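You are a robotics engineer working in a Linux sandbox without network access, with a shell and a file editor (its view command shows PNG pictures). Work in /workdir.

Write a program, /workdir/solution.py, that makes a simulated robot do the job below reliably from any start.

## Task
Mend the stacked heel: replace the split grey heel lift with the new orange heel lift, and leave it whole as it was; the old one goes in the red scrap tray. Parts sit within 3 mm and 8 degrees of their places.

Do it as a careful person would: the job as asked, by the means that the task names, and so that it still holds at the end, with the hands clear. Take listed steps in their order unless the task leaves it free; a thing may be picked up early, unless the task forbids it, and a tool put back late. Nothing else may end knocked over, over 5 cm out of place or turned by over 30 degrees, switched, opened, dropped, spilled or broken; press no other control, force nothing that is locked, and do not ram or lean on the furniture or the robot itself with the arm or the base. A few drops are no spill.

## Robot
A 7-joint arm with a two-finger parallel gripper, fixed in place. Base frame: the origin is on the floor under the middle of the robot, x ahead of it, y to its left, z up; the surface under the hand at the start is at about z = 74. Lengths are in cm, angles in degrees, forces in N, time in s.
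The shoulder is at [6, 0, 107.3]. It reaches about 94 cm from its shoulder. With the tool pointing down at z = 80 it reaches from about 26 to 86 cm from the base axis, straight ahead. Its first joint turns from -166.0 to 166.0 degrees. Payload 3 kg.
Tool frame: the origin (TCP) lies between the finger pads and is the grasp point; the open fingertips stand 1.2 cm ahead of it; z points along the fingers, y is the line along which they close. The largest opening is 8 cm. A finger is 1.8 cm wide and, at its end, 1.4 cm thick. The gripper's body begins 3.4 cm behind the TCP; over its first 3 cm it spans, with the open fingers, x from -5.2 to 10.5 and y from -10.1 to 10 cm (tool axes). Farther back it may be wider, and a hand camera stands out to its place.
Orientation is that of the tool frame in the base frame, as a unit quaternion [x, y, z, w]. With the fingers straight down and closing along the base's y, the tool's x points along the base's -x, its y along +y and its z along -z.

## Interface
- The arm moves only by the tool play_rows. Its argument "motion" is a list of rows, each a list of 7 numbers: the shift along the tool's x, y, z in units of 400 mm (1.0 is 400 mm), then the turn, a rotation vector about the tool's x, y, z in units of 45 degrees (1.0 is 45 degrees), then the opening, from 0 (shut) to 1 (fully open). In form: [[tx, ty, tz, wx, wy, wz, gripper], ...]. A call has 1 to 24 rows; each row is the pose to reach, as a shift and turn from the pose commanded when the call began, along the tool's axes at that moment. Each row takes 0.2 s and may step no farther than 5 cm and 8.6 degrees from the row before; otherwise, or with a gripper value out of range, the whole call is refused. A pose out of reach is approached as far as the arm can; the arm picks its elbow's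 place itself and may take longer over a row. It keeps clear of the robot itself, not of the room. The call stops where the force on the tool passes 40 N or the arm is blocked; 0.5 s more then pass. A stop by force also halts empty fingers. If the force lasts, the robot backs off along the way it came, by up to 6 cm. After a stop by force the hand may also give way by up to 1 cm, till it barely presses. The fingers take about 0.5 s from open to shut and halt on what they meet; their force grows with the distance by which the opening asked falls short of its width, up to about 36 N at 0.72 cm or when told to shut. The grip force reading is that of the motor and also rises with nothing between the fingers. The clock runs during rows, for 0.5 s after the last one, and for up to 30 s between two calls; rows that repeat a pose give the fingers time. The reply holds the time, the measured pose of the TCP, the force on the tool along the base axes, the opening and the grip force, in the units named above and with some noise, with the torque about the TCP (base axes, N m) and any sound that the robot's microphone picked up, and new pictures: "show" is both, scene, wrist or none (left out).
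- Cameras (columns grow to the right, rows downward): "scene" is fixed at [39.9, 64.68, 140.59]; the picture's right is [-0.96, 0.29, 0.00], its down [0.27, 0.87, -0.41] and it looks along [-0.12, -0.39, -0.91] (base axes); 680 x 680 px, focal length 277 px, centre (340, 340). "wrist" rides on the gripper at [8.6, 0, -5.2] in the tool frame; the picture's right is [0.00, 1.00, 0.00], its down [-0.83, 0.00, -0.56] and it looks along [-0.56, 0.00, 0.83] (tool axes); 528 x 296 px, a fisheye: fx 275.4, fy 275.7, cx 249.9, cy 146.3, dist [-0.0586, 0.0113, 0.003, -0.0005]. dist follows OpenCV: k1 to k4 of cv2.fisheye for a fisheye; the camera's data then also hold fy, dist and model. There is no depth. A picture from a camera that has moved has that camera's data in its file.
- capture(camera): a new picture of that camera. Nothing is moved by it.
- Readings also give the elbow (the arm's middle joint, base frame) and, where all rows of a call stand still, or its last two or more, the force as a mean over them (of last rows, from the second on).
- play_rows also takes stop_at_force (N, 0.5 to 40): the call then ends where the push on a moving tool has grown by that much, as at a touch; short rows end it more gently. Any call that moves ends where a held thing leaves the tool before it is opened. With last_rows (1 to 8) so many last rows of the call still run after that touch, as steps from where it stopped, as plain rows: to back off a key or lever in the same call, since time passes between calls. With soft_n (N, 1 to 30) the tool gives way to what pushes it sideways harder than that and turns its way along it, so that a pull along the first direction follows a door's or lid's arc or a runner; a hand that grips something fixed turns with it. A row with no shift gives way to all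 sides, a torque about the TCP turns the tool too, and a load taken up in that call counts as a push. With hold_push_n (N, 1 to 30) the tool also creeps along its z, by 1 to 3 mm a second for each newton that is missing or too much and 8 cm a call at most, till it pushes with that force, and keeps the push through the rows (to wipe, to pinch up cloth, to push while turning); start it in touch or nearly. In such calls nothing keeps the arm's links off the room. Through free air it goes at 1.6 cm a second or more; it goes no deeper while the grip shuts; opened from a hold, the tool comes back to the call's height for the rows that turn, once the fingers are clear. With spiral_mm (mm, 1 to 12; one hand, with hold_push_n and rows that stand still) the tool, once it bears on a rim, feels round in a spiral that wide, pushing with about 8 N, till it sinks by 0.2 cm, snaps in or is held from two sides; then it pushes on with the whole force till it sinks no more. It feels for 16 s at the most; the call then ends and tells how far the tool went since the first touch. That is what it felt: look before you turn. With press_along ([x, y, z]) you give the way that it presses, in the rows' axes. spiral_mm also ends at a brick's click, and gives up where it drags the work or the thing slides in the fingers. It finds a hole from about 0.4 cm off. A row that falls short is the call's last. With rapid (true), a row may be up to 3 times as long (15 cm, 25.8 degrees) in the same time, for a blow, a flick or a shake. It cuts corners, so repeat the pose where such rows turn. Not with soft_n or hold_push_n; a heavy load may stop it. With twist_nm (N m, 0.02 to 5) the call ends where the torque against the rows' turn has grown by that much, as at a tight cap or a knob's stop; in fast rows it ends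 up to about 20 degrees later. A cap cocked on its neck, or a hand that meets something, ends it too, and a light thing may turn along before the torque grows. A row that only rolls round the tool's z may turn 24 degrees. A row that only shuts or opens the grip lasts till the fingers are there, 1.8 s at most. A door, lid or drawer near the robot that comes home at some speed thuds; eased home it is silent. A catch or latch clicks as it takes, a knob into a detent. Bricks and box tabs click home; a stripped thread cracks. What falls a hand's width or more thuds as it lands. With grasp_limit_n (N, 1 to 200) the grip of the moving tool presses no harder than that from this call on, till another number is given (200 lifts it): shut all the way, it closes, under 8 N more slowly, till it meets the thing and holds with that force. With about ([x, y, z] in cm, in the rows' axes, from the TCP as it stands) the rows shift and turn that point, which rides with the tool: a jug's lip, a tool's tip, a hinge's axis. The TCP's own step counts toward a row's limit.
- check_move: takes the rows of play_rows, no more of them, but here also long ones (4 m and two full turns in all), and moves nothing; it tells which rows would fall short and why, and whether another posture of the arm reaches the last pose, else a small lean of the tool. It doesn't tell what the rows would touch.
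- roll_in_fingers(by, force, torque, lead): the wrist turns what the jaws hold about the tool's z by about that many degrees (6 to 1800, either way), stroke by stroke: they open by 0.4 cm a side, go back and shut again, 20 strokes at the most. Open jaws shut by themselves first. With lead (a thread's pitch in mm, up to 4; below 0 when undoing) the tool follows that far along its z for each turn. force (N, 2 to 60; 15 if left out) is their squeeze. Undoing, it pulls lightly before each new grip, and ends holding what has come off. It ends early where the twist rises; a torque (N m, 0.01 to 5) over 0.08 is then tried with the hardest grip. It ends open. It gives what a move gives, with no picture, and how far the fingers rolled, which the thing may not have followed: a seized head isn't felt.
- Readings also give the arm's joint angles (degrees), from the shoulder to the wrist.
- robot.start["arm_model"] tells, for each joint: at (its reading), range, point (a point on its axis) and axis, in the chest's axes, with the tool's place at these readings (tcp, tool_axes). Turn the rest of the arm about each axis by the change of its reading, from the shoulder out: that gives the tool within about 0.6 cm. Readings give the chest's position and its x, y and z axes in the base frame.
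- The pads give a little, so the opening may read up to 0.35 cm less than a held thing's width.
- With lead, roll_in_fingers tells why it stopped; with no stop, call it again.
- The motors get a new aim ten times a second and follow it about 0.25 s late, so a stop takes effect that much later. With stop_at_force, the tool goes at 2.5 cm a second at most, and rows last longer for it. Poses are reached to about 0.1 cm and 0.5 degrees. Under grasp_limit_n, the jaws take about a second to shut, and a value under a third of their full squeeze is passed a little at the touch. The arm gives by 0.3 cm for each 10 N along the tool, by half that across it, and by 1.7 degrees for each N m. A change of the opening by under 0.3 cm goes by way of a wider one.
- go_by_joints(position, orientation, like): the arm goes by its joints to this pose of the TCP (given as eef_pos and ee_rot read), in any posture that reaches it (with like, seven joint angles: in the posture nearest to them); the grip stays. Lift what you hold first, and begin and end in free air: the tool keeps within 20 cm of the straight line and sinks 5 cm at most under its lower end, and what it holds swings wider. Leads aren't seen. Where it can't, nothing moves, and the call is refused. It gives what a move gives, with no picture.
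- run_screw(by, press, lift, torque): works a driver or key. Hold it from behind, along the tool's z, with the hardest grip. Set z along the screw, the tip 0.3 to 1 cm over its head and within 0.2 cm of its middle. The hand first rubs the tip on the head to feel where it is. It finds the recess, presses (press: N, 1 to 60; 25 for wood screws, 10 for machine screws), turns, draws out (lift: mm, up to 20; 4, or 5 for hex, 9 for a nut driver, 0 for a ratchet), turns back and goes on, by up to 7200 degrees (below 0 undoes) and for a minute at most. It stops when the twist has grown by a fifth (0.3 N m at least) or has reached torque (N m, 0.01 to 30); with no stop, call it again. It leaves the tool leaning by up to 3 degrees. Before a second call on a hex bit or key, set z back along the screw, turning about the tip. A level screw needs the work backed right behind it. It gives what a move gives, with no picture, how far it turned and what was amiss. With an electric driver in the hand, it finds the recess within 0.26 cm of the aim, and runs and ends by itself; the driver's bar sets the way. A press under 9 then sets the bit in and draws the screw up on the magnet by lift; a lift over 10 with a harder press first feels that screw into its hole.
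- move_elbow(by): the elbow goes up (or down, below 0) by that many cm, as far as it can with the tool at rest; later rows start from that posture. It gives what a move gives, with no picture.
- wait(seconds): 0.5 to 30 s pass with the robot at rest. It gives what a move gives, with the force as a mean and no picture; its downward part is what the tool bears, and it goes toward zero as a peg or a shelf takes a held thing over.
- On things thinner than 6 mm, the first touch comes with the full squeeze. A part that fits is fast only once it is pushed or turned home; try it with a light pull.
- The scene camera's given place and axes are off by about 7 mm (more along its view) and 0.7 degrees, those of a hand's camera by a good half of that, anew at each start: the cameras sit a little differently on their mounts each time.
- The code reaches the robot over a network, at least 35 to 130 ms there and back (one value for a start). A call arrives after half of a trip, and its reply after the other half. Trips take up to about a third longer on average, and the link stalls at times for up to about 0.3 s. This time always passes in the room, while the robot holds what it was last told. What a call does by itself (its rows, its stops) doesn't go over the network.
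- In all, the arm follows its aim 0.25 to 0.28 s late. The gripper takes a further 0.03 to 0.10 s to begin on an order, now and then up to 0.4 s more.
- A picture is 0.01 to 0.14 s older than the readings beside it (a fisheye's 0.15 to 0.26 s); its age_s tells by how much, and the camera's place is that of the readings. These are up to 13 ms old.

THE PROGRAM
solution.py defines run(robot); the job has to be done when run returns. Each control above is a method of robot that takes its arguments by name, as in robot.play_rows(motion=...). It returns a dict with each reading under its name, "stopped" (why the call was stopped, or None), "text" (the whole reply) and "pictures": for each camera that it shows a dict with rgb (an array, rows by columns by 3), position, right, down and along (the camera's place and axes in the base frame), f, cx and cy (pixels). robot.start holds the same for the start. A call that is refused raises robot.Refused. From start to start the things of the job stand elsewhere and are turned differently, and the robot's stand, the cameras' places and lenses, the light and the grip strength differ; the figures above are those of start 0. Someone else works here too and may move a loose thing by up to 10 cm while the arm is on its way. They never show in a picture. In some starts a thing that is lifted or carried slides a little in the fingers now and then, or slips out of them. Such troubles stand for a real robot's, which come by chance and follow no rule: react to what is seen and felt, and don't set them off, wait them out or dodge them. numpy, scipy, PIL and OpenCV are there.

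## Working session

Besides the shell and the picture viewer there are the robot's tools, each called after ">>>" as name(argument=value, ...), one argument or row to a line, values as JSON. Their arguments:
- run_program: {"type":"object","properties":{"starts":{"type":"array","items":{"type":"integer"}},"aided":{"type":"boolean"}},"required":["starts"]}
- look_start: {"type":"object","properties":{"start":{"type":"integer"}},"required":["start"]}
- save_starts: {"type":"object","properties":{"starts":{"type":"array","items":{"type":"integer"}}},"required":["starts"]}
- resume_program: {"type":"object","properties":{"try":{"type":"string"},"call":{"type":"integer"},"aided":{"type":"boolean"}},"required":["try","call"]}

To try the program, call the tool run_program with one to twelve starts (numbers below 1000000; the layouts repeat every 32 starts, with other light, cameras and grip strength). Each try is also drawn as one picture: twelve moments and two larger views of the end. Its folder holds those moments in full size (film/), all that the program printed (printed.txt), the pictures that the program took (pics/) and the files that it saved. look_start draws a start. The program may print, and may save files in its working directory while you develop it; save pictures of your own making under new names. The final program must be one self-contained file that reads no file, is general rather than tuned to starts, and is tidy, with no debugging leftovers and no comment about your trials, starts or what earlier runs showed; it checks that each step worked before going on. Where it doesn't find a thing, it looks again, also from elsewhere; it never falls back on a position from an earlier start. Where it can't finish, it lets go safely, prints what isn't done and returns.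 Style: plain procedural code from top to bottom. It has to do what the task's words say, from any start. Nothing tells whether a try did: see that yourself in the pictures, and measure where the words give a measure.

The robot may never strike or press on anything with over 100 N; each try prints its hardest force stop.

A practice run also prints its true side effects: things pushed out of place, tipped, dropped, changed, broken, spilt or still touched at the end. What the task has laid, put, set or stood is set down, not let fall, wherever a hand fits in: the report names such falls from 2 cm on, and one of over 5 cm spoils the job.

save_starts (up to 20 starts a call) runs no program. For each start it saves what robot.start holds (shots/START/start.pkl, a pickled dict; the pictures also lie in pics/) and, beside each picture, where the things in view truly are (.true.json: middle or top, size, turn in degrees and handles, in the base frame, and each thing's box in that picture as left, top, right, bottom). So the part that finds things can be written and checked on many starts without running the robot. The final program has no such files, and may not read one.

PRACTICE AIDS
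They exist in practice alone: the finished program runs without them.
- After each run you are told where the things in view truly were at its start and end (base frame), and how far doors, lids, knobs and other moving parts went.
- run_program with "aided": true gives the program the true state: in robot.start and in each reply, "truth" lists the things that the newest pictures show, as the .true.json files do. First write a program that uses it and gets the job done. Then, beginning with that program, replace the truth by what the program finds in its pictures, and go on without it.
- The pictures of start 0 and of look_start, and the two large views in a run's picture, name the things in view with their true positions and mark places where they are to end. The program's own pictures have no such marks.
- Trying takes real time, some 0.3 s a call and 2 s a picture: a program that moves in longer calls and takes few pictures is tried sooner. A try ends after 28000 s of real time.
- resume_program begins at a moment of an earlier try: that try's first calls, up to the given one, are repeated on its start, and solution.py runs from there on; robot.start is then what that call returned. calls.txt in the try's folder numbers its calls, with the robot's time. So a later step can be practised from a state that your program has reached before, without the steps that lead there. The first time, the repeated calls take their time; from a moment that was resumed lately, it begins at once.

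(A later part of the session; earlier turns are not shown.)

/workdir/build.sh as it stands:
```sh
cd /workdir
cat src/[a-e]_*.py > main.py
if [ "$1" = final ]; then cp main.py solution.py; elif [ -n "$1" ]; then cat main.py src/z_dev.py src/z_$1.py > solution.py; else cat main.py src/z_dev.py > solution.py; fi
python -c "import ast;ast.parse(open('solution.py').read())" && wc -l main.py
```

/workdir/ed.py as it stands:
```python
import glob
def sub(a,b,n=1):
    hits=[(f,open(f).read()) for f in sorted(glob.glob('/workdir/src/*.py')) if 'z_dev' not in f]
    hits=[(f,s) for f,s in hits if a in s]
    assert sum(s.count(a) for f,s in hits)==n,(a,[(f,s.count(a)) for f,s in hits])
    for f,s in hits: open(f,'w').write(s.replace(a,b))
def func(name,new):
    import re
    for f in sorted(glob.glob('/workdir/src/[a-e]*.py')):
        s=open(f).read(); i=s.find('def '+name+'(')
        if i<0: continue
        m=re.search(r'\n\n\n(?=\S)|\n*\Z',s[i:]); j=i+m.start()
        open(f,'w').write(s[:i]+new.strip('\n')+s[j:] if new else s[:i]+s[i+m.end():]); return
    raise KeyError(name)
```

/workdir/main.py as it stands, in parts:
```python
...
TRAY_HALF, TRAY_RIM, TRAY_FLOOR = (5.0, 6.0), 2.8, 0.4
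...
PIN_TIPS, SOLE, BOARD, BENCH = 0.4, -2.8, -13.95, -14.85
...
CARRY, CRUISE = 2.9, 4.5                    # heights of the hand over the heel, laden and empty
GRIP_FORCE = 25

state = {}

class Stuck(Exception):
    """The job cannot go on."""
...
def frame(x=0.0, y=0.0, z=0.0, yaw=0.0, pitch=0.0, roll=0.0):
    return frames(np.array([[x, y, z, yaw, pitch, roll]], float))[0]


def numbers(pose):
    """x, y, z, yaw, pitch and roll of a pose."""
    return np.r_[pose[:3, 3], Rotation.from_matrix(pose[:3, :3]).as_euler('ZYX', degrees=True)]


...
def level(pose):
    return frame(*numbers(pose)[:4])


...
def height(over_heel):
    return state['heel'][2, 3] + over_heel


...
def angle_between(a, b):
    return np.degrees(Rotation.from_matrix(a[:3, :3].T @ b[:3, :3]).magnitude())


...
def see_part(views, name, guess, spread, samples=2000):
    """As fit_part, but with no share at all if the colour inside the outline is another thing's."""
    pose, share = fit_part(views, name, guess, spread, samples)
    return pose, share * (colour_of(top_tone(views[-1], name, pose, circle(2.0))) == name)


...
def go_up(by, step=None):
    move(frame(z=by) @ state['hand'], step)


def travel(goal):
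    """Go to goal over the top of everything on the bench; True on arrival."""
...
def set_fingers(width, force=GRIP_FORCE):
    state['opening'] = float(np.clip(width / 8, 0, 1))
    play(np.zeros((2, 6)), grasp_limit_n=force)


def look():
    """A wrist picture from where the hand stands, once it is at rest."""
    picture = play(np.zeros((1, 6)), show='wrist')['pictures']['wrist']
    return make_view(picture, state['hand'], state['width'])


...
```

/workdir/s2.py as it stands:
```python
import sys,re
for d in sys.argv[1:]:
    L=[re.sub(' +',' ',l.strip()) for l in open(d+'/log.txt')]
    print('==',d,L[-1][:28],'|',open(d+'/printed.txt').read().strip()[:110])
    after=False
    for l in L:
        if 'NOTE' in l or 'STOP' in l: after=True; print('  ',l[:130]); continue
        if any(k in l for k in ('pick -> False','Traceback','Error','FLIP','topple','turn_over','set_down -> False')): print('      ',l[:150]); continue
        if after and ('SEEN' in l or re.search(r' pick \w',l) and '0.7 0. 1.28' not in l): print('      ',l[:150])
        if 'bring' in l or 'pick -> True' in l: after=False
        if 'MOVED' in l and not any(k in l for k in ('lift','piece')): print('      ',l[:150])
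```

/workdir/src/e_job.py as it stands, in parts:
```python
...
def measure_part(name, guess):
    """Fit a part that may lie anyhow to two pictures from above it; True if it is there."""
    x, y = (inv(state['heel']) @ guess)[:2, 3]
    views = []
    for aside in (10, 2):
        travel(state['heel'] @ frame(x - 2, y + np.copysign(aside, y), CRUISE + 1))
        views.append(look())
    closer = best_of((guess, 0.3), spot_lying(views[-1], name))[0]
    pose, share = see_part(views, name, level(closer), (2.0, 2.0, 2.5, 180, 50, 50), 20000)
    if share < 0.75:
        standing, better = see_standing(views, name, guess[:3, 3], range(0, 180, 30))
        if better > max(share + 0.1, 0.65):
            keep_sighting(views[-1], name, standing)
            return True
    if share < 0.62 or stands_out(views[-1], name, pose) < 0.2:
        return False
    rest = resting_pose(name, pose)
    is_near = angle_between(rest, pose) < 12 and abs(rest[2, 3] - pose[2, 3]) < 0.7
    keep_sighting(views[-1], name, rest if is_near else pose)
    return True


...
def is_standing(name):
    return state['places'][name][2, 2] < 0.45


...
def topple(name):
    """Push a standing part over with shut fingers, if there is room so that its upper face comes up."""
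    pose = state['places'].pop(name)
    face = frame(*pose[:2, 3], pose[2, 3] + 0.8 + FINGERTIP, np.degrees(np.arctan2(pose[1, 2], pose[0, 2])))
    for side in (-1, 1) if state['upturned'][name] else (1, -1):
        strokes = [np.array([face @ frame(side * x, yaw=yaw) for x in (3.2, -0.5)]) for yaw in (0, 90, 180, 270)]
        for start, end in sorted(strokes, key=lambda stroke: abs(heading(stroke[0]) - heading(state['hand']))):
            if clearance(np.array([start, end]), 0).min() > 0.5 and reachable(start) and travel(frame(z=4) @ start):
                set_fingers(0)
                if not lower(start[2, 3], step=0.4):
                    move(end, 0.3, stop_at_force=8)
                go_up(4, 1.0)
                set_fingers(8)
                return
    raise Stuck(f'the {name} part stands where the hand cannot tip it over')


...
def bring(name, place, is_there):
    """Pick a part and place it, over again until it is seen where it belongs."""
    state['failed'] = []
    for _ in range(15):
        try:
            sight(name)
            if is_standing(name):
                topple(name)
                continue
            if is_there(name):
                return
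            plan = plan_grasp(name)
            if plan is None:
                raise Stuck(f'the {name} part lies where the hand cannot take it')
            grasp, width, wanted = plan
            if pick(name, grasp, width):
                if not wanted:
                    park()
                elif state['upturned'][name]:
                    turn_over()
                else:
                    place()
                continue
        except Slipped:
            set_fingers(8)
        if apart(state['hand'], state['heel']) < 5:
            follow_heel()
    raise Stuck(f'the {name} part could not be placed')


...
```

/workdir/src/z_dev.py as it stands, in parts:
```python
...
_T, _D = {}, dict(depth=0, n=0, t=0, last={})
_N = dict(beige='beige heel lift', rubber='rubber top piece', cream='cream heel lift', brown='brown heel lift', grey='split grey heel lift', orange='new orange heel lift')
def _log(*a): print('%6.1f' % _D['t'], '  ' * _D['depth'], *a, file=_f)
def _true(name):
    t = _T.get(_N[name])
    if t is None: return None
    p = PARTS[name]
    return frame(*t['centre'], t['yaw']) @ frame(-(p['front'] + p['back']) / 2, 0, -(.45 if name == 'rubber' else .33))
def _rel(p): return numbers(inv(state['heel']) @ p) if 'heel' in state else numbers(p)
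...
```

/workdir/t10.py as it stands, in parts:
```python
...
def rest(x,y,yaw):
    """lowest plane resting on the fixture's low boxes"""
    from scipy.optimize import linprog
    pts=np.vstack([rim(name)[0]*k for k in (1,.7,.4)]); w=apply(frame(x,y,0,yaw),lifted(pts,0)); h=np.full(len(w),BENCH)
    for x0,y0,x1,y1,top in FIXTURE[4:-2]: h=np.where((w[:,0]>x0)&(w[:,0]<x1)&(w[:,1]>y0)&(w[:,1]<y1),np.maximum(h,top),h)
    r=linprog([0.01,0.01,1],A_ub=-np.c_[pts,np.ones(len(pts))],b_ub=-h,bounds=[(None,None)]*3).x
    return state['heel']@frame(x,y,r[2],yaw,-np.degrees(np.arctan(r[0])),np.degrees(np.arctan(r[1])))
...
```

```bash
cd /workdir && cat > /tmp/e.py <<'E'
from ed import *
sub("""    pose, share = see_part(views, name, level(closer), (2.0, 2.0, 2.5, 180, 50, 50), 20000)
    if share < 0.75:
""","""    pose, share = see_part(views, name, frame(z=0.5) @ level(closer), (2.0, 2.0, 3.0, 180, 55, 55), 20000)
    for spread in ((1.2, 1.2, 1.2, 180, 20, 20), (0.6, 0.6, 0.6, 180, 12, 12)):
        if share < 0.75:
            turned, better = see_part(views, name, pose, spread, 10000)
            if better > share and turned[2, 2] > STEEP:
                pose, share = turned, better
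    if share < 0.75:
""")
sub("is_near = angle_between(rest, pose) < 12 and abs(rest[2, 3] - pose[2, 3]) < 0.7","is_near = pose[2, 2] > FLAT and angle_between(rest, pose) < 12 and abs(rest[2, 3] - pose[2, 3]) < 0.7")
sub("return state['places'][name][2, 2] < 0.45","return state['places'][name][2, 2] < STEEP")
sub("""GRIP_FORCE = 25
""","""GRIP_FORCE = 25
FLAT, STEEP = 0.85, 0.45                    # cosines of a part's tilt; between them it leans, beyond it stands
""")
sub("""    \"\"\"Push a standing part over with shut fingers, if there is room so that its upper face comes up.\"\"\"
    pose = state['places'].pop(name)
""","""    \"\"\"Push a part over with shut fingers, by choice off what it leans on or so that its upper face comes up.\"\"\"
    pose = state['places'].pop(name)
    past = 0.5 + 3 * max(pose[2, 2], 0)
""")
sub("""    for side in (-1, 1) if state['upturned'][name] else (1, -1):
        strokes = [np.array([face @ frame(side * x, yaw=yaw) for x in (3.2, -0.5)]) for yaw in (0, 90, 180, 270)]""",
"""    for side in (-1, 1) if state['upturned'][name] or pose[2, 2] > 0.25 else (1, -1):
        strokes = [np.array([face @ frame(side * x, yaw=yaw) for x in (3.4, -past)]) for yaw in (0, 90, 180, 270)]""")
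sub("""            if plan is None:
                raise Stuck(f'the {name} part lies where the hand cannot take it')
""","""            if plan is None:
                if state['places'][name][2, 2] > FLAT:
                    raise Stuck(f'the {name} part lies where the hand cannot take it')
                topple(name)
                continue
""")
E
PYTHONPATH=.:$PYTHONPATH python /tmp/e.py && cat > src/z_lean.py <<'E'


# ---- practice only: drop parts on the tray's rim, to exercise the recovery
_done = set()
def _drop():
    name = state['held']
    if name in _done: return
    _done.add(name)
    rng = np.random.default_rng(int(state['robot'].start['pictures']['scene']['rgb'].sum()) + len(_done))
    x, y = (inv(state['heel']) @ state['tray'])[:2, 3]
    out = rng.uniform(0.2, 1.6)
    spot = (x + rng.uniform(-6, -2), y + 5 + out) if rng.random() < .6 else (x - 6 - out, y + rng.uniform(-4, 4))
    goal = state['heel'] @ frame(*spot, BOARD + TRAY_RIM + rng.uniform(2, 14), rng.uniform(-50, 50), rng.uniform(-25, 10), rng.uniform(-15, 15))
    travel(goal @ inv(state['hold']))
    state.update(held=None, fell=True); set_fingers(8); go_up(height(CRUISE) - state['hand'][2, 3]); state['robot'].wait(seconds=1); look()
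    _log('NOTE dropped', name, _T[_N[name]]['tilt'], _rel(_true(name)))
    raise Slipped
_park, _scrap = park, scrap
def park(): _drop(); _park()
def scrap(): _drop(); _scrap()
_sight = sight
def sight(name):
    _sight(name); t = _true(name)
    if t is not None: _log('SEEN', name, _rel(state['places'][name]), 'err', numbers(inv(t) @ level(state['places'][name]))[:4], 'tilt', _T[_N[name]]['tilt'])
def thread(): raise Stuck('practice: unstacking only')
E
sh build.sh lean
```

```text
1207 main.py
```

>>> run_program(
  starts=[128,2,13,5,7,16],
  aided=true,
)

```text
start 128: the program ran to its end; ended at 496 s after 258 calls; force stops 0; side effects: none; picture: runs/026_start128/film.png
truly, at the start (base frame, cm): beige heel lift middle [40.4, 46.1, 86.3], turned 45.0 degrees; new orange heel lift middle [58.1, 39.8, 76.0], turned 45.0 degrees; brown heel lift middle [40.5, 46.2, 87.7], turned 45.0 degrees; cream heel lift middle [40.5, 46.2, 88.4], turned 45.0 degrees; rubber top piece middle [40.6, 46.2, 89.3], turned 45.0 degrees; split grey heel lift middle [40.5, 46.1, 87.0], turned 45.0 degrees; scrap top [67.3, 32.0, 75.3], turned -45.0 degrees; heeling stand middle [46.8, 52.5, 82.1], turned 45.0 degrees; heel board middle [46.8, 52.5, 74.8], turned -45.0 degrees
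truly, at the end (base frame, cm): beige heel lift middle [40.5, 46.1, 86.3], turned 45.0 degrees; new orange heel lift middle [58.4, 26.8, 75.2], turned 12.0 degrees; brown heel lift middle [37.7, 29.1, 74.3], turned 45.0 degrees; cream heel lift middle [57.8, 20.1, 75.0], turned -106.0 degrees; rubber top piece middle [50.6, 37.6, 75.3], turned 41.0 degrees; split grey heel lift middle [67.2, 32.0, 75.6], turned -44.0 degrees; scrap top [67.4, 32.0, 75.3], turned -45.0 degrees; red scrap tray middle [67.4, 32.0, 76.3], turned -45.0 degrees; heeling stand middle [46.8, 52.5, 82.1], turned 45.0 degrees; heel board middle [46.8, 52.5, 74.8], turned -45.0 degrees
Stopped: practice: unstacking only. Not done: stack the orange, brown and cream lifts; put the rubber on and press it home.

start 2: the program ran to its end; ended at 573 s after 322 calls; force stops 0; side effects: none; picture: runs/026_start2/film.png
truly, at the start (base frame, cm): beige heel lift middle [36.9, 56.7, 86.3], turned 45.0 degrees; new orange heel lift middle [54.6, 50.4, 76.0], turned 45.0 degrees; brown heel lift middle [36.9, 56.8, 87.7], turned 45.0 degrees; cream heel lift middle [37.0, 56.8, 88.4], turned 45.0 degrees; rubber top piece middle [37.0, 56.9, 89.3], turned 45.0 degrees; split grey heel lift middle [36.9, 56.7, 87.0], turned 45.0 degrees; scrap top [63.8, 42.6, 75.3], turned -45.0 degrees
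truly, at the end (base frame, cm): beige heel lift middle [36.8, 56.8, 86.3], turned 45.0 degrees; new orange heel lift middle [54.7, 43.9, 76.6], turned 45.0 degrees; brown heel lift middle [27.2, 46.9, 74.3], turned 45.0 degrees; cream heel lift middle [20.0, 53.9, 74.3], turned 45.0 degrees; rubber top piece middle [34.1, 39.9, 74.4], turned 45.0 degrees; split grey heel lift middle [63.3, 42.6, 75.6], turned -47.0 degrees; scrap top [63.8, 42.6, 75.3], turned -45.0 degrees; red scrap tray middle [63.8, 42.6, 76.3], turned -45.0 degrees; heeling stand middle [43.2, 63.1, 82.1], turned 45.0 degrees; heel board middle [43.2, 63.1, 74.8], turned -45.0 degrees; heel leaflet middle [63.5, 81.6, 87.3], turned -49.0 degrees
Stopped: practice: unstacking only. Not done: stack the orange, brown and cream lifts; put the rubber on and press it home.

start 13: the program ran to its end; ended at 494 s after 270 calls; force stops 0; side effects: none; picture: runs/026_start13/film.png
truly, at the start (base frame, cm): beige heel lift middle [76.2, 24.0, 86.3], turned 0.0 degrees; new orange heel lift middle [84.2, 7.0, 76.0], turned 0.0 degrees; brown heel lift middle [76.3, 24.0, 87.7], turned 0.0 degrees; cream heel lift middle [76.4, 24.0, 88.4], turned 0.0 degrees; rubber top piece middle [76.4, 24.0, 89.3], turned 0.0 degrees; split grey heel lift middle [76.2, 24.0, 87.0], turned 0.0 degrees; scrap top [85.2, -5.0, 75.3], turned -90.0 degrees; yellow right-foot shoe last middle [39.0, -59.8, 107.4], turned 99.0 degrees
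truly, at the end (base frame, cm): beige heel lift middle [76.2, 23.9, 86.3], turned 0.0 degrees; new orange heel lift middle [78.7, 3.0, 75.2], turned -4.0 degrees; brown heel lift middle [70.2, -8.8, 75.0], turned 180.0 degrees; cream heel lift middle [70.9, 3.2, 75.2], turned 127.0 degrees; rubber top piece middle [62.2, 14.5, 74.4], turned -2.0 degrees; split grey heel lift middle [85.3, -4.9, 75.6], turned -89.0 degrees; scrap top [85.2, -5.0, 75.3], turned -90.0 degrees; red scrap tray middle [85.2, -5.0, 76.3], turned -90.0 degrees; heeling stand middle [85.2, 24.0, 82.1], turned 0.0 degrees; heel board middle [85.2, 24.0, 74.8], turned -90.0 degrees; heel leaflet middle [114.3, 16.4, 87.3], turned -91.0 degrees
Stopped: practice: unstacking only. Not done: stack the orange, brown and cream lifts; put the rubber on and press it home.

start 5: the program ran to its end; ended at 848 s after 462 calls; force stops 0; side effects: none; picture: runs/026_start5/film.png
truly, at the start (base frame, cm): beige heel lift middle [33.3, 67.3, 86.3], turned 45.0 degrees; new orange heel lift middle [51.1, 61.0, 76.0], turned 45.0 degrees; brown heel lift middle [33.4, 67.4, 87.7], turned 45.0 degrees; cream heel lift middle [33.5, 67.4, 88.4], turned 45.0 degrees; rubber top piece middle [33.5, 67.5, 89.3], turned 45.0 degrees; split grey heel lift middle [33.4, 67.3, 87.0], turned 45.0 degrees; scrap top [60.2, 53.2, 75.3], turned -45.0 degrees
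truly, at the end (base frame, cm): beige heel lift middle [33.4, 67.2, 86.3], turned 45.0 degrees; new orange heel lift middle [57.9, 43.5, 75.2], turned 55.0 degrees; brown heel lift middle [23.3, 60.3, 74.3], turned -43.0 degrees; cream heel lift middle [30.5, 50.5, 74.3], turned 45.0 degrees; rubber top piece middle [51.0, 47.3, 75.3], turned -78.0 degrees; split grey heel lift middle [61.4, 51.9, 75.6], turned -37.0 degrees; scrap top [61.6, 51.9, 75.3], turned -35.0 degrees; red scrap tray middle [61.6, 51.9, 76.3], turned -35.0 degrees; heeling stand middle [39.7, 73.7, 82.1], turned 45.0 degrees; heel board middle [39.7, 73.7, 74.8], turned -45.0 degrees
Stopped: practice: unstacking only. Not done: stack the orange, brown and cream lifts; put the rubber on and press it home.

start 7: the program ran to its end; ended at 519 s after 286 calls; force stops 0; side effects: none; picture: runs/026_start7/film.png
truly, at the start (base frame, cm): beige heel lift middle [40.4, 60.2, 86.3], turned 45.0 degrees; new orange heel lift middle [58.1, 53.9, 76.0], turned 45.0 degrees; brown heel lift middle [40.5, 60.3, 87.7], turned 45.0 degrees; cream heel lift middle [40.5, 60.3, 88.4], turned 45.0 degrees; rubber top piece middle [40.6, 60.4, 89.3], turned 45.0 degrees; split grey heel lift middle [40.5, 60.3, 87.0], turned 45.0 degrees; scrap top [67.3, 46.1, 75.3], turned -45.0 degrees
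truly, at the end (base frame, cm): beige heel lift middle [40.4, 60.3, 86.3], turned 45.0 degrees; new orange heel lift middle [63.4, 37.1, 76.5], turned 10.0 degrees; brown heel lift middle [50.4, 51.9, 75.2], turned 57.0 degrees; cream heel lift middle [23.5, 57.5, 74.3], turned 45.0 degrees; rubber top piece middle [37.5, 43.3, 74.4], turned -45.0 degrees; split grey heel lift middle [67.3, 46.2, 75.6], turned -42.0 degrees; scrap top [67.3, 46.1, 75.3], turned -45.0 degrees; red scrap tray middle [67.3, 46.1, 76.3], turned -45.0 degrees; heeling stand middle [46.8, 66.6, 82.1], turned 45.0 degrees; heel board middle [46.8, 66.6, 74.8], turned -45.0 degrees
Stopped: practice: unstacking only. Not done: stack the orange, brown and cream lifts; put the rubber on and press it home.

start 16: the program ran to its end; ended at 660 s after 369 calls; force stops 0; side effects: none; picture: runs/026_start16/film.png
truly, at the start (base frame, cm): beige heel lift middle [36.9, 63.8, 86.3], turned 45.0 degrees; new orange heel lift middle [54.6, 57.4, 76.0], turned 45.0 degrees; brown heel lift middle [37.0, 63.8, 87.7], turned 45.0 degrees; cream heel lift middle [37.0, 63.9, 88.4], turned 45.0 degrees; rubber top piece middle [37.1, 63.9, 89.3], turned 45.0 degrees; split grey heel lift middle [36.9, 63.8, 87.0], turned 45.0 degrees; scrap top [63.8, 49.6, 75.3], turned -45.0 degrees; yellow right-foot shoe last middle [69.8, -21.8, 107.4], turned 144.0 degrees
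truly, at the end (base frame, cm): beige heel lift middle [36.9, 63.8, 86.3], turned 45.0 degrees; new orange heel lift middle [62.0, 40.7, 76.6], turned 88.0 degrees; brown heel lift middle [19.9, 61.1, 74.3], turned 45.0 degrees; cream heel lift middle [34.2, 47.0, 74.3], turned 89.0 degrees; rubber top piece middle [54.2, 41.6, 75.3], turned -118.0 degrees; split grey heel lift middle [65.8, 49.2, 75.6], turned -45.0 degrees; scrap top [65.9, 48.9, 75.3], turned -40.0 degrees; red scrap tray middle [65.9, 48.9, 76.3], turned -40.0 degrees; heeling stand middle [43.3, 70.1, 82.1], turned 45.0 degrees; heel board middle [43.3, 70.1, 74.8], turned -45.0 degrees
Stopped: practice: unstacking only. Not done: stack the orange, brown and cream lifts; put the rubber on and press it home.
```

```bash
cd /workdir && python s2.py runs/026_start{128,2,13,5,7,16} | cut -c1-128 | grep -v "orange"
```

```text
   91.4 STOP stopped in row 13: the held thing left the tool; the commanded pose is now the measured one [54.01, 38.2, 91.82] 1.
       116.1 SEEN rubber [ 1.01 -13.18 -13.95 -3.68 0. 0. ] err [0.03 0.03 0.12 0.19] tilt 0
   146.7 NOTE dropped cream 168 [ -5.77 -30.74 -14.15 -150.87 0. 0. ]
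       170.5 SEEN cream [ -5.63 -30.63 -14.17 -151.15 12.57 6.99] err [-0.18 -0.03 -0.02 -0.28] tilt 168
   202.4 NOTE dropped brown 166 [ -2.29 -31.04 -13.35 157.13 0. 0. ]
       231.4 SEEN brown [ -2.28 -30.96 -13.53 157.39 -7.73 5.33] err [ 0.02 -0.07 -0.18 0.26] tilt 166
   299.5 NOTE dropped grey 34 [ 1.02 -31.26 -12.45 51.13 0. 0. ]
       327.8 SEEN grey [ 1.19 -31.17 -12.14 52.04 -24.04 -34.27] err [ 0.18 -0.08 0.31 0.91] tilt 34
       331.0 pick grey [ 0.09 -0.9 1.28 100. 0. 0. ] 5.90 gap 0.50
   357.8 STOP stopped in row 2: the held thing left the tool; the commanded pose is now the measured one [31.23, 39.58, 92.02] 2
       402.0 SEEN grey [-10.61 2.57 -14.88 28.44 0. 0. ] err [0.07 0.06 0.07 0.31] tilt 0
   104.8 NOTE dropped rubber 44 [ 5.13 -22.53 -12.46 -8.12 0. 0. ]
       137.3 SEEN rubber [ 5.13 -22.78 -12.26 -7.86 -6.61 -42.86] err [ 0.03 -0.25 0.2 0.26] tilt 44
       137.3 pick rubber [ 0.01 -0.96 1.28 70. 0. 0. ] 5.95 gap 0.47
   210.3 NOTE dropped cream 34 [ 3.4 -21.75 -12.64 -3.12 0. 0. ]
       234.7 SEEN cream [ 3.41 -21.95 -12.55 -3. -2.48 -33.05] err [ 0.01 -0.19 0.09 0.12] tilt 34
       234.7 pick cream [ 0.05 -0. 1.28 90. 0. 0. ] 5.68 gap 0.78
   308.1 NOTE dropped brown 13 [ 5.16 -22.18 -11.64 36.88 0. 0. ]
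       332.8 SEEN brown [ 5.04 -22.24 -11.46 37.77 10.2 -13.11] err [-0.13 0.02 0.18 0.89] tilt 13
   396.1 NOTE dropped grey 14 [ 6.63 -22.3 -11.64 25.88 0. 0. ]
       425.2 SEEN grey [ 6.6 -22.31 -11.51 26.14 7.54 -15.49] err [-0.03 0. 0.13 0.27] tilt 14
       427.9 pick grey [ -0.37 0. 1.53 0. -22. 0. ] 5.42 gap 0.57
   100.7 NOTE dropped rubber 46 [ 1.77 -26.64 -12.14 -34.84 0. 0. ]
       121.3 SEEN rubber [ 2.03 -26.66 -12.01 -34.17 -40.16 22.74] err [0.23 0.13 0.13 0.67] tilt 46
       121.3 pick rubber [ 0.2 -0. 1.44 180. -12. 0. ] 4.68 gap 0.44
   195.8 NOTE dropped cream 166 [ -5.34 -20.85 -14.02 127.16 0. 0. ]
       220.3 SEEN cream [ -5.22 -20.8 -13.95 127.25 -0. 0. ] err [-0.03 -0.12 0.07 0.09] tilt 166
   256.0 NOTE dropped brown 166 [ -5.75 -32.61 -14.12 -178.84 0. 0. ]
       283.8 SEEN brown [ -5.66 -32.67 -14.04 -178.87 16.12 0.54] err [-0.09 0.06 0.08 -0.04] tilt 166
   316.6 NOTE dropped grey 180 [ -4.18 -27.17 -14.02 -111.84 0. 0. ]
       342.8 SEEN grey [ -4.2 -27.08 -13.67 -113.03 -5.11 3.08] err [-0.08 -0.06 0.35 -1.19] tilt 180
       345.9 pick grey [ 0. 0. 1.28 180. 0. 0. ] 5.42 gap 0.90
   98.4 NOTE dropped rubber 180 [ -1.58 -26.78 -14.05 -123.79 0. 0. ]
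       107.9 FLIP [-0.63 -0.67] 180
       118.4 FLIP [-0.72 -0.89] 180
       118.4 SEEN rubber [ -1.62 -26.87 -13.95 -123.57 0. 0. ] err [0.1 0.01 0.1 0.21] tilt 180
   145.2 NOTE dropped cream 0 [ 3.11 -21.17 -14.03 -6.79 0. 0. ]
       172.5 SEEN cream [ 3.07 -21.17 -13.74 -7.79 5.57 -4.12] err [-0.04 -0.01 0.29 -1. ] tilt 0
       172.5 pick cream [ -1.85 0.48 1.44 -20. -12. 0. ] 4.58 gap 0.43
       186.3 MOVED scrap [60.2 53.2 75.3] [61.3 51.9 75.3] -35.0 None
       186.3 MOVED red scrap tray [60.2 53.2 76.3] [61.3 51.9 76.3] -35.0 0
       189.2 pick -> False
       218.8 SEEN cream [ 3.05 -23.11 -13.93 -10.62 -3.43 -6.66] err [ 0.01 -0.03 0.1 1.17] tilt 0
       218.8 pick cream [ 0.15 -0.27 1.44 70. -12. 0. ] 6.00 gap 0.15
       233.3 pick -> False
       270.5 SEEN cream [ 3.08 -23.13 -13.95 -10.8 -3.39 -6.68] err [ 0.04 -0.04 0.08 0.99] tilt 0
       270.5 pick cream [ 0.05 0.92 1.28 -80. 0. 0. ] 5.95 gap 0.11
   344.6 NOTE dropped brown 41 [ 1.65 -30.95 -12.23 -58.79 0. 0. ]
       378.7 SEEN brown [ 1.78 -30.86 -12.3 -58.72 -17.43 36.24] err [-0.01 0.16 -0.07 0.07] tilt 41
       378.7 pick brown [ 0.28 -0.16 1.28 -120. 0. 0. ] 6.39 gap 0.69
   401.5 STOP stopped in row 3: the held thing left the tool; the commanded pose is now the measured one [22.99, 61.44, 91.72] 0
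       430.0 SEEN brown [-12.21 2.11 -14.85 -88.36 0. 0. ] err [-0.02 -0.01 0.08 -0.57] tilt 180
   456.8 NOTE dropped grey 0 [ 6.27 -22.25 -14.03 -18.79 0. 0. ]
       477.2 SEEN grey [ 6.29 -22.22 -13.69 -18.71 -1.71 -5.61] err [0. 0.04 0.34 0.08] tilt 0
       480.2 pick grey [-0.07 0. 1.28 90. 0. 0. ] 5.92 gap 0.55
   553.4 STOP stopped in row 8: the held thing left the tool; the commanded pose is now the measured one [51.64, 55.44, 91.83] 0
       581.5 SEEN grey [ 4.09 -20.1 -13.18 -62.12 0.21 21.32] err [-0.04 0.23 -0.05 0.67] tilt 18
       584.8 pick grey [-0.07 0.25 1.47 90. 15. -0. ] 5.92 gap 0.47
   652.9 STOP stopped in row 11: the held thing left the tool; the commanded pose is now the measured one [9.89, 72.22, 91.82] 0
       674.0 SEEN grey [-13.73 19.97 -14.84 -1.43 0. -0. ] err [ 0.02 -0.08 0.09 0.36] tilt 0
   692.4 STOP stopped in row 14: the held thing left the tool; the commanded pose is now the measured one [26.96, 65.69, 91.75] 
       719.0 SEEN grey [ -6.44 3.92 -14.28 -28.16 -11.3 6.44] err [ 0.14 -0.01 0.05 -0.37] tilt 12
       719.0 pick grey [ -0.19 -0.06 1.44 10. -12. 0. ] 5.60 gap 0.47
   738.5 STOP stopped in row 1: the held thing left the tool; the commanded pose is now the measured one [9.26, 71.59, 91.71] 0.
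       758.2 SEEN grey [-14.09 20.19 -14.86 8.36 0. -0. ] err [-0.05 -0. 0.07 0.15] tilt 0
   114.0 NOTE dropped rubber 180 [ 6.07 -18.51 -12.55 0.98 0. 0. ]
       122.4 FLIP [-0.61 -0.66] 180
       133.7 FLIP [-0.47 -0.41] 180
       133.7 SEEN rubber [ 6.08 -18.52 -12.46 1.2 0. -0. ] err [ 0.01 -0.01 0.09 0.22] tilt 180
       133.7 pick rubber [0. 0. 1.28 0. 0. 0. ] 4.68 gap 0.40
       174.6 FLIP [-0.97 -1.18] 180
   202.6 NOTE dropped cream 31 [ 3.85 -21.32 -12.73 -18.02 0. 0. ]
       227.8 SEEN cream [ 3.82 -21.38 -12.57 -17.55 -11.13 -27.27] err [-0.01 -0.06 0.16 0.47] tilt 31
       227.8 pick cream [ 0.22 0.08 1.28 -70. 0. 0. ] 6.00 gap 0.63
   295.1 NOTE dropped brown 0 [ 1.01 -12.92 -14.03 11.98 0. 0. ]
       319.1 SEEN brown [ 1.04 -12.93 -13.94 12.16 0. 0. ] err [ 0.03 -0.01 0.09 0.18] tilt 0
   348.1 NOTE dropped grey 34 [ 3.76 -21.83 -12.53 2.98 0. 0. ]
       374.9 SEEN grey [ 3.78 -21.96 -12.5 3.22 1. -33.24] err [ 0.01 -0.13 0.03 0.24] tilt 34
       377.7 pick grey [-0.07 0. 1.28 90. 0. 0. ] 5.92 gap 0.95
   96.9 NOTE dropped rubber 180 [ -3.48 -27.89 -14.09 -163. 0. 0. ]
       105.3 FLIP [-0.58 -0.54] 180
       114.4 FLIP [-0.8 -0.6] 180
       114.4 SEEN rubber [ -3.53 -27.94 -13.93 -162.96 0. 0. ] err [0.06 0.03 0.16 0.04] tilt 180
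   142.3 NOTE dropped cream 165 [ 3.39 -20.92 -13.27 4. 0. 0. ]
       167.2 SEEN cream [ 3.58 -20.8 -13.29 4.22 -14.91 9.21] err [ 0.21 0.11 -0.02 0.22] tilt 165
       167.2 pick cream [ 1.1 -0. 1.44 180. -12. 0. ] 4.91 gap 0.19
       184.0 pick -> False
       190.5 SEEN cream [ 3.56 -20.87 -13.04 3.59 -14.81 9.37] err [ 0.18 0.04 0.23 -0.41] tilt 165
       207.6 pick -> False
       210.8 SEEN cream [ 3.57 -20.82 -13.28 4.33 -14.93 9.18] err [ 0.19 0.09 -0.01 0.33] tilt 165
       210.8 pick cream [ 1.45 -0. 1.47 180. 15. 0. ] 4.86 gap 0.21
       226.7 MOVED scrap [64.1 49.7 75.3] [64.6 49.4 75.3] -43.0 None
       226.7 MOVED red scrap tray [64.1 49.7 76.3] [64.6 49.4 76.3] -43.0 0
       228.0 pick -> False
       268.8 SEEN cream [ 3.41 -20.79 -13.18 4.71 -14.96 9.13] err [0.04 0.13 0.09 0.71] tilt 165
       276.5 MOVED scrap [64.6 49.4 75.3] [65.1 49.2 75.3] -43.0 None
       276.5 MOVED red scrap tray [64.6 49.4 76.3] [65.1 49.2 76.3] -43.0 0
       277.9 pick -> False
       286.1 SEEN cream [ 3.4 -21.03 -13.47 8.71 -15.54 8.08] err [ 0. -0.11 -0.2 4.71] tilt 165
       286.1 pick cream [ 0.5 0. 1.57 0. 30. 0. ] 4.93 gap 0.15
       299.3 MOVED scrap [65.2 49.1 75.3] [65.8 48.9 75.3] -40.0 None
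       299.3 MOVED red scrap tray [65.2 49.1 76.3] [65.8 48.9 76.3] -40.0 0
       300.9 pick -> False
       344.2 SEEN cream [ 3.4 -20.85 -13.18 4.75 -14.96 9.13] err [0.02 0.07 0.09 0.76] tilt 165
       344.2 pick cream [ 0.25 1.07 1.44 -100. -12. 0. ] 5.66 gap 0.51
   410.9 NOTE dropped brown 0 [ 0.48 -31.66 -14.07 -5. 0. 0. ]
       437.2 SEEN brown [ 0.53 -31.69 -13.95 -5.06 -1.41 -0.39] err [ 0.05 -0.02 0.12 -0.06] tilt 0
       437.2 pick brown [0. 0. 1.28 0. 0. 0. ] 5.18 gap 0.23
   500.6 NOTE dropped grey 30 [ 1.38 -31.1 -12.57 -3. 0. 0. ]
       521.9 SEEN grey [ 1.54 -31.09 -12.38 -2.61 -32.49 -0.09] err [0.15 0.02 0.19 0.39] tilt 30
       524.8 pick grey [0. 0. 1.28 0. 0. 0. ] 5.42 gap 0.44
```

```bash
cd /workdir && sh build.sh final && cp solution.py sol_027.py && awk 'length>120' solution.py | wc -l; grep -n "truth\|pickle\|open(\|_log\|practice" solution.py; diff sol_025.py solution.py | grep '^>' | cut -c1-130
```

```text
1207 main.py
0
> FLAT, STEEP = 0.85, 0.45                    # cosines of a part's tilt; between them it leans, beyond it stands
>     pose, share = see_part(views, name, frame(z=0.5) @ level(closer), (2.0, 2.0, 3.0, 180, 55, 55), 20000)
>     for spread in ((1.2, 1.2, 1.2, 180, 20, 20), (0.6, 0.6, 0.6, 180, 12, 12)):
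>         if share < 0.75:
>             turned, better = see_part(views, name, pose, spread, 10000)
>             if better > share and turned[2, 2] > STEEP:
>                 pose, share = turned, better
>     is_near = pose[2, 2] > FLAT and angle_between(rest, pose) < 12 and abs(rest[2, 3] - pose[2, 3]) < 0.7
>     return state['places'][name][2, 2] < STEEP
>     """Push a part over with shut fingers, by choice off what it leans on or so that its upper face comes up."""
>     past = 0.5 + 3 * max(pose[2, 2], 0)
>     for side in (-1, 1) if state['upturned'][name] or pose[2, 2] > 0.25 else (1, -1):
>         strokes = [np.array([face @ frame(side * x, yaw=yaw) for x in (3.4, -past)]) for yaw in (0, 90, 180, 270)]
>                 if state['places'][name][2, 2] > FLAT:
>                     raise Stuck(f'the {name} part lies where the hand cannot take it')
>                 topple(name)
>                 continue
```

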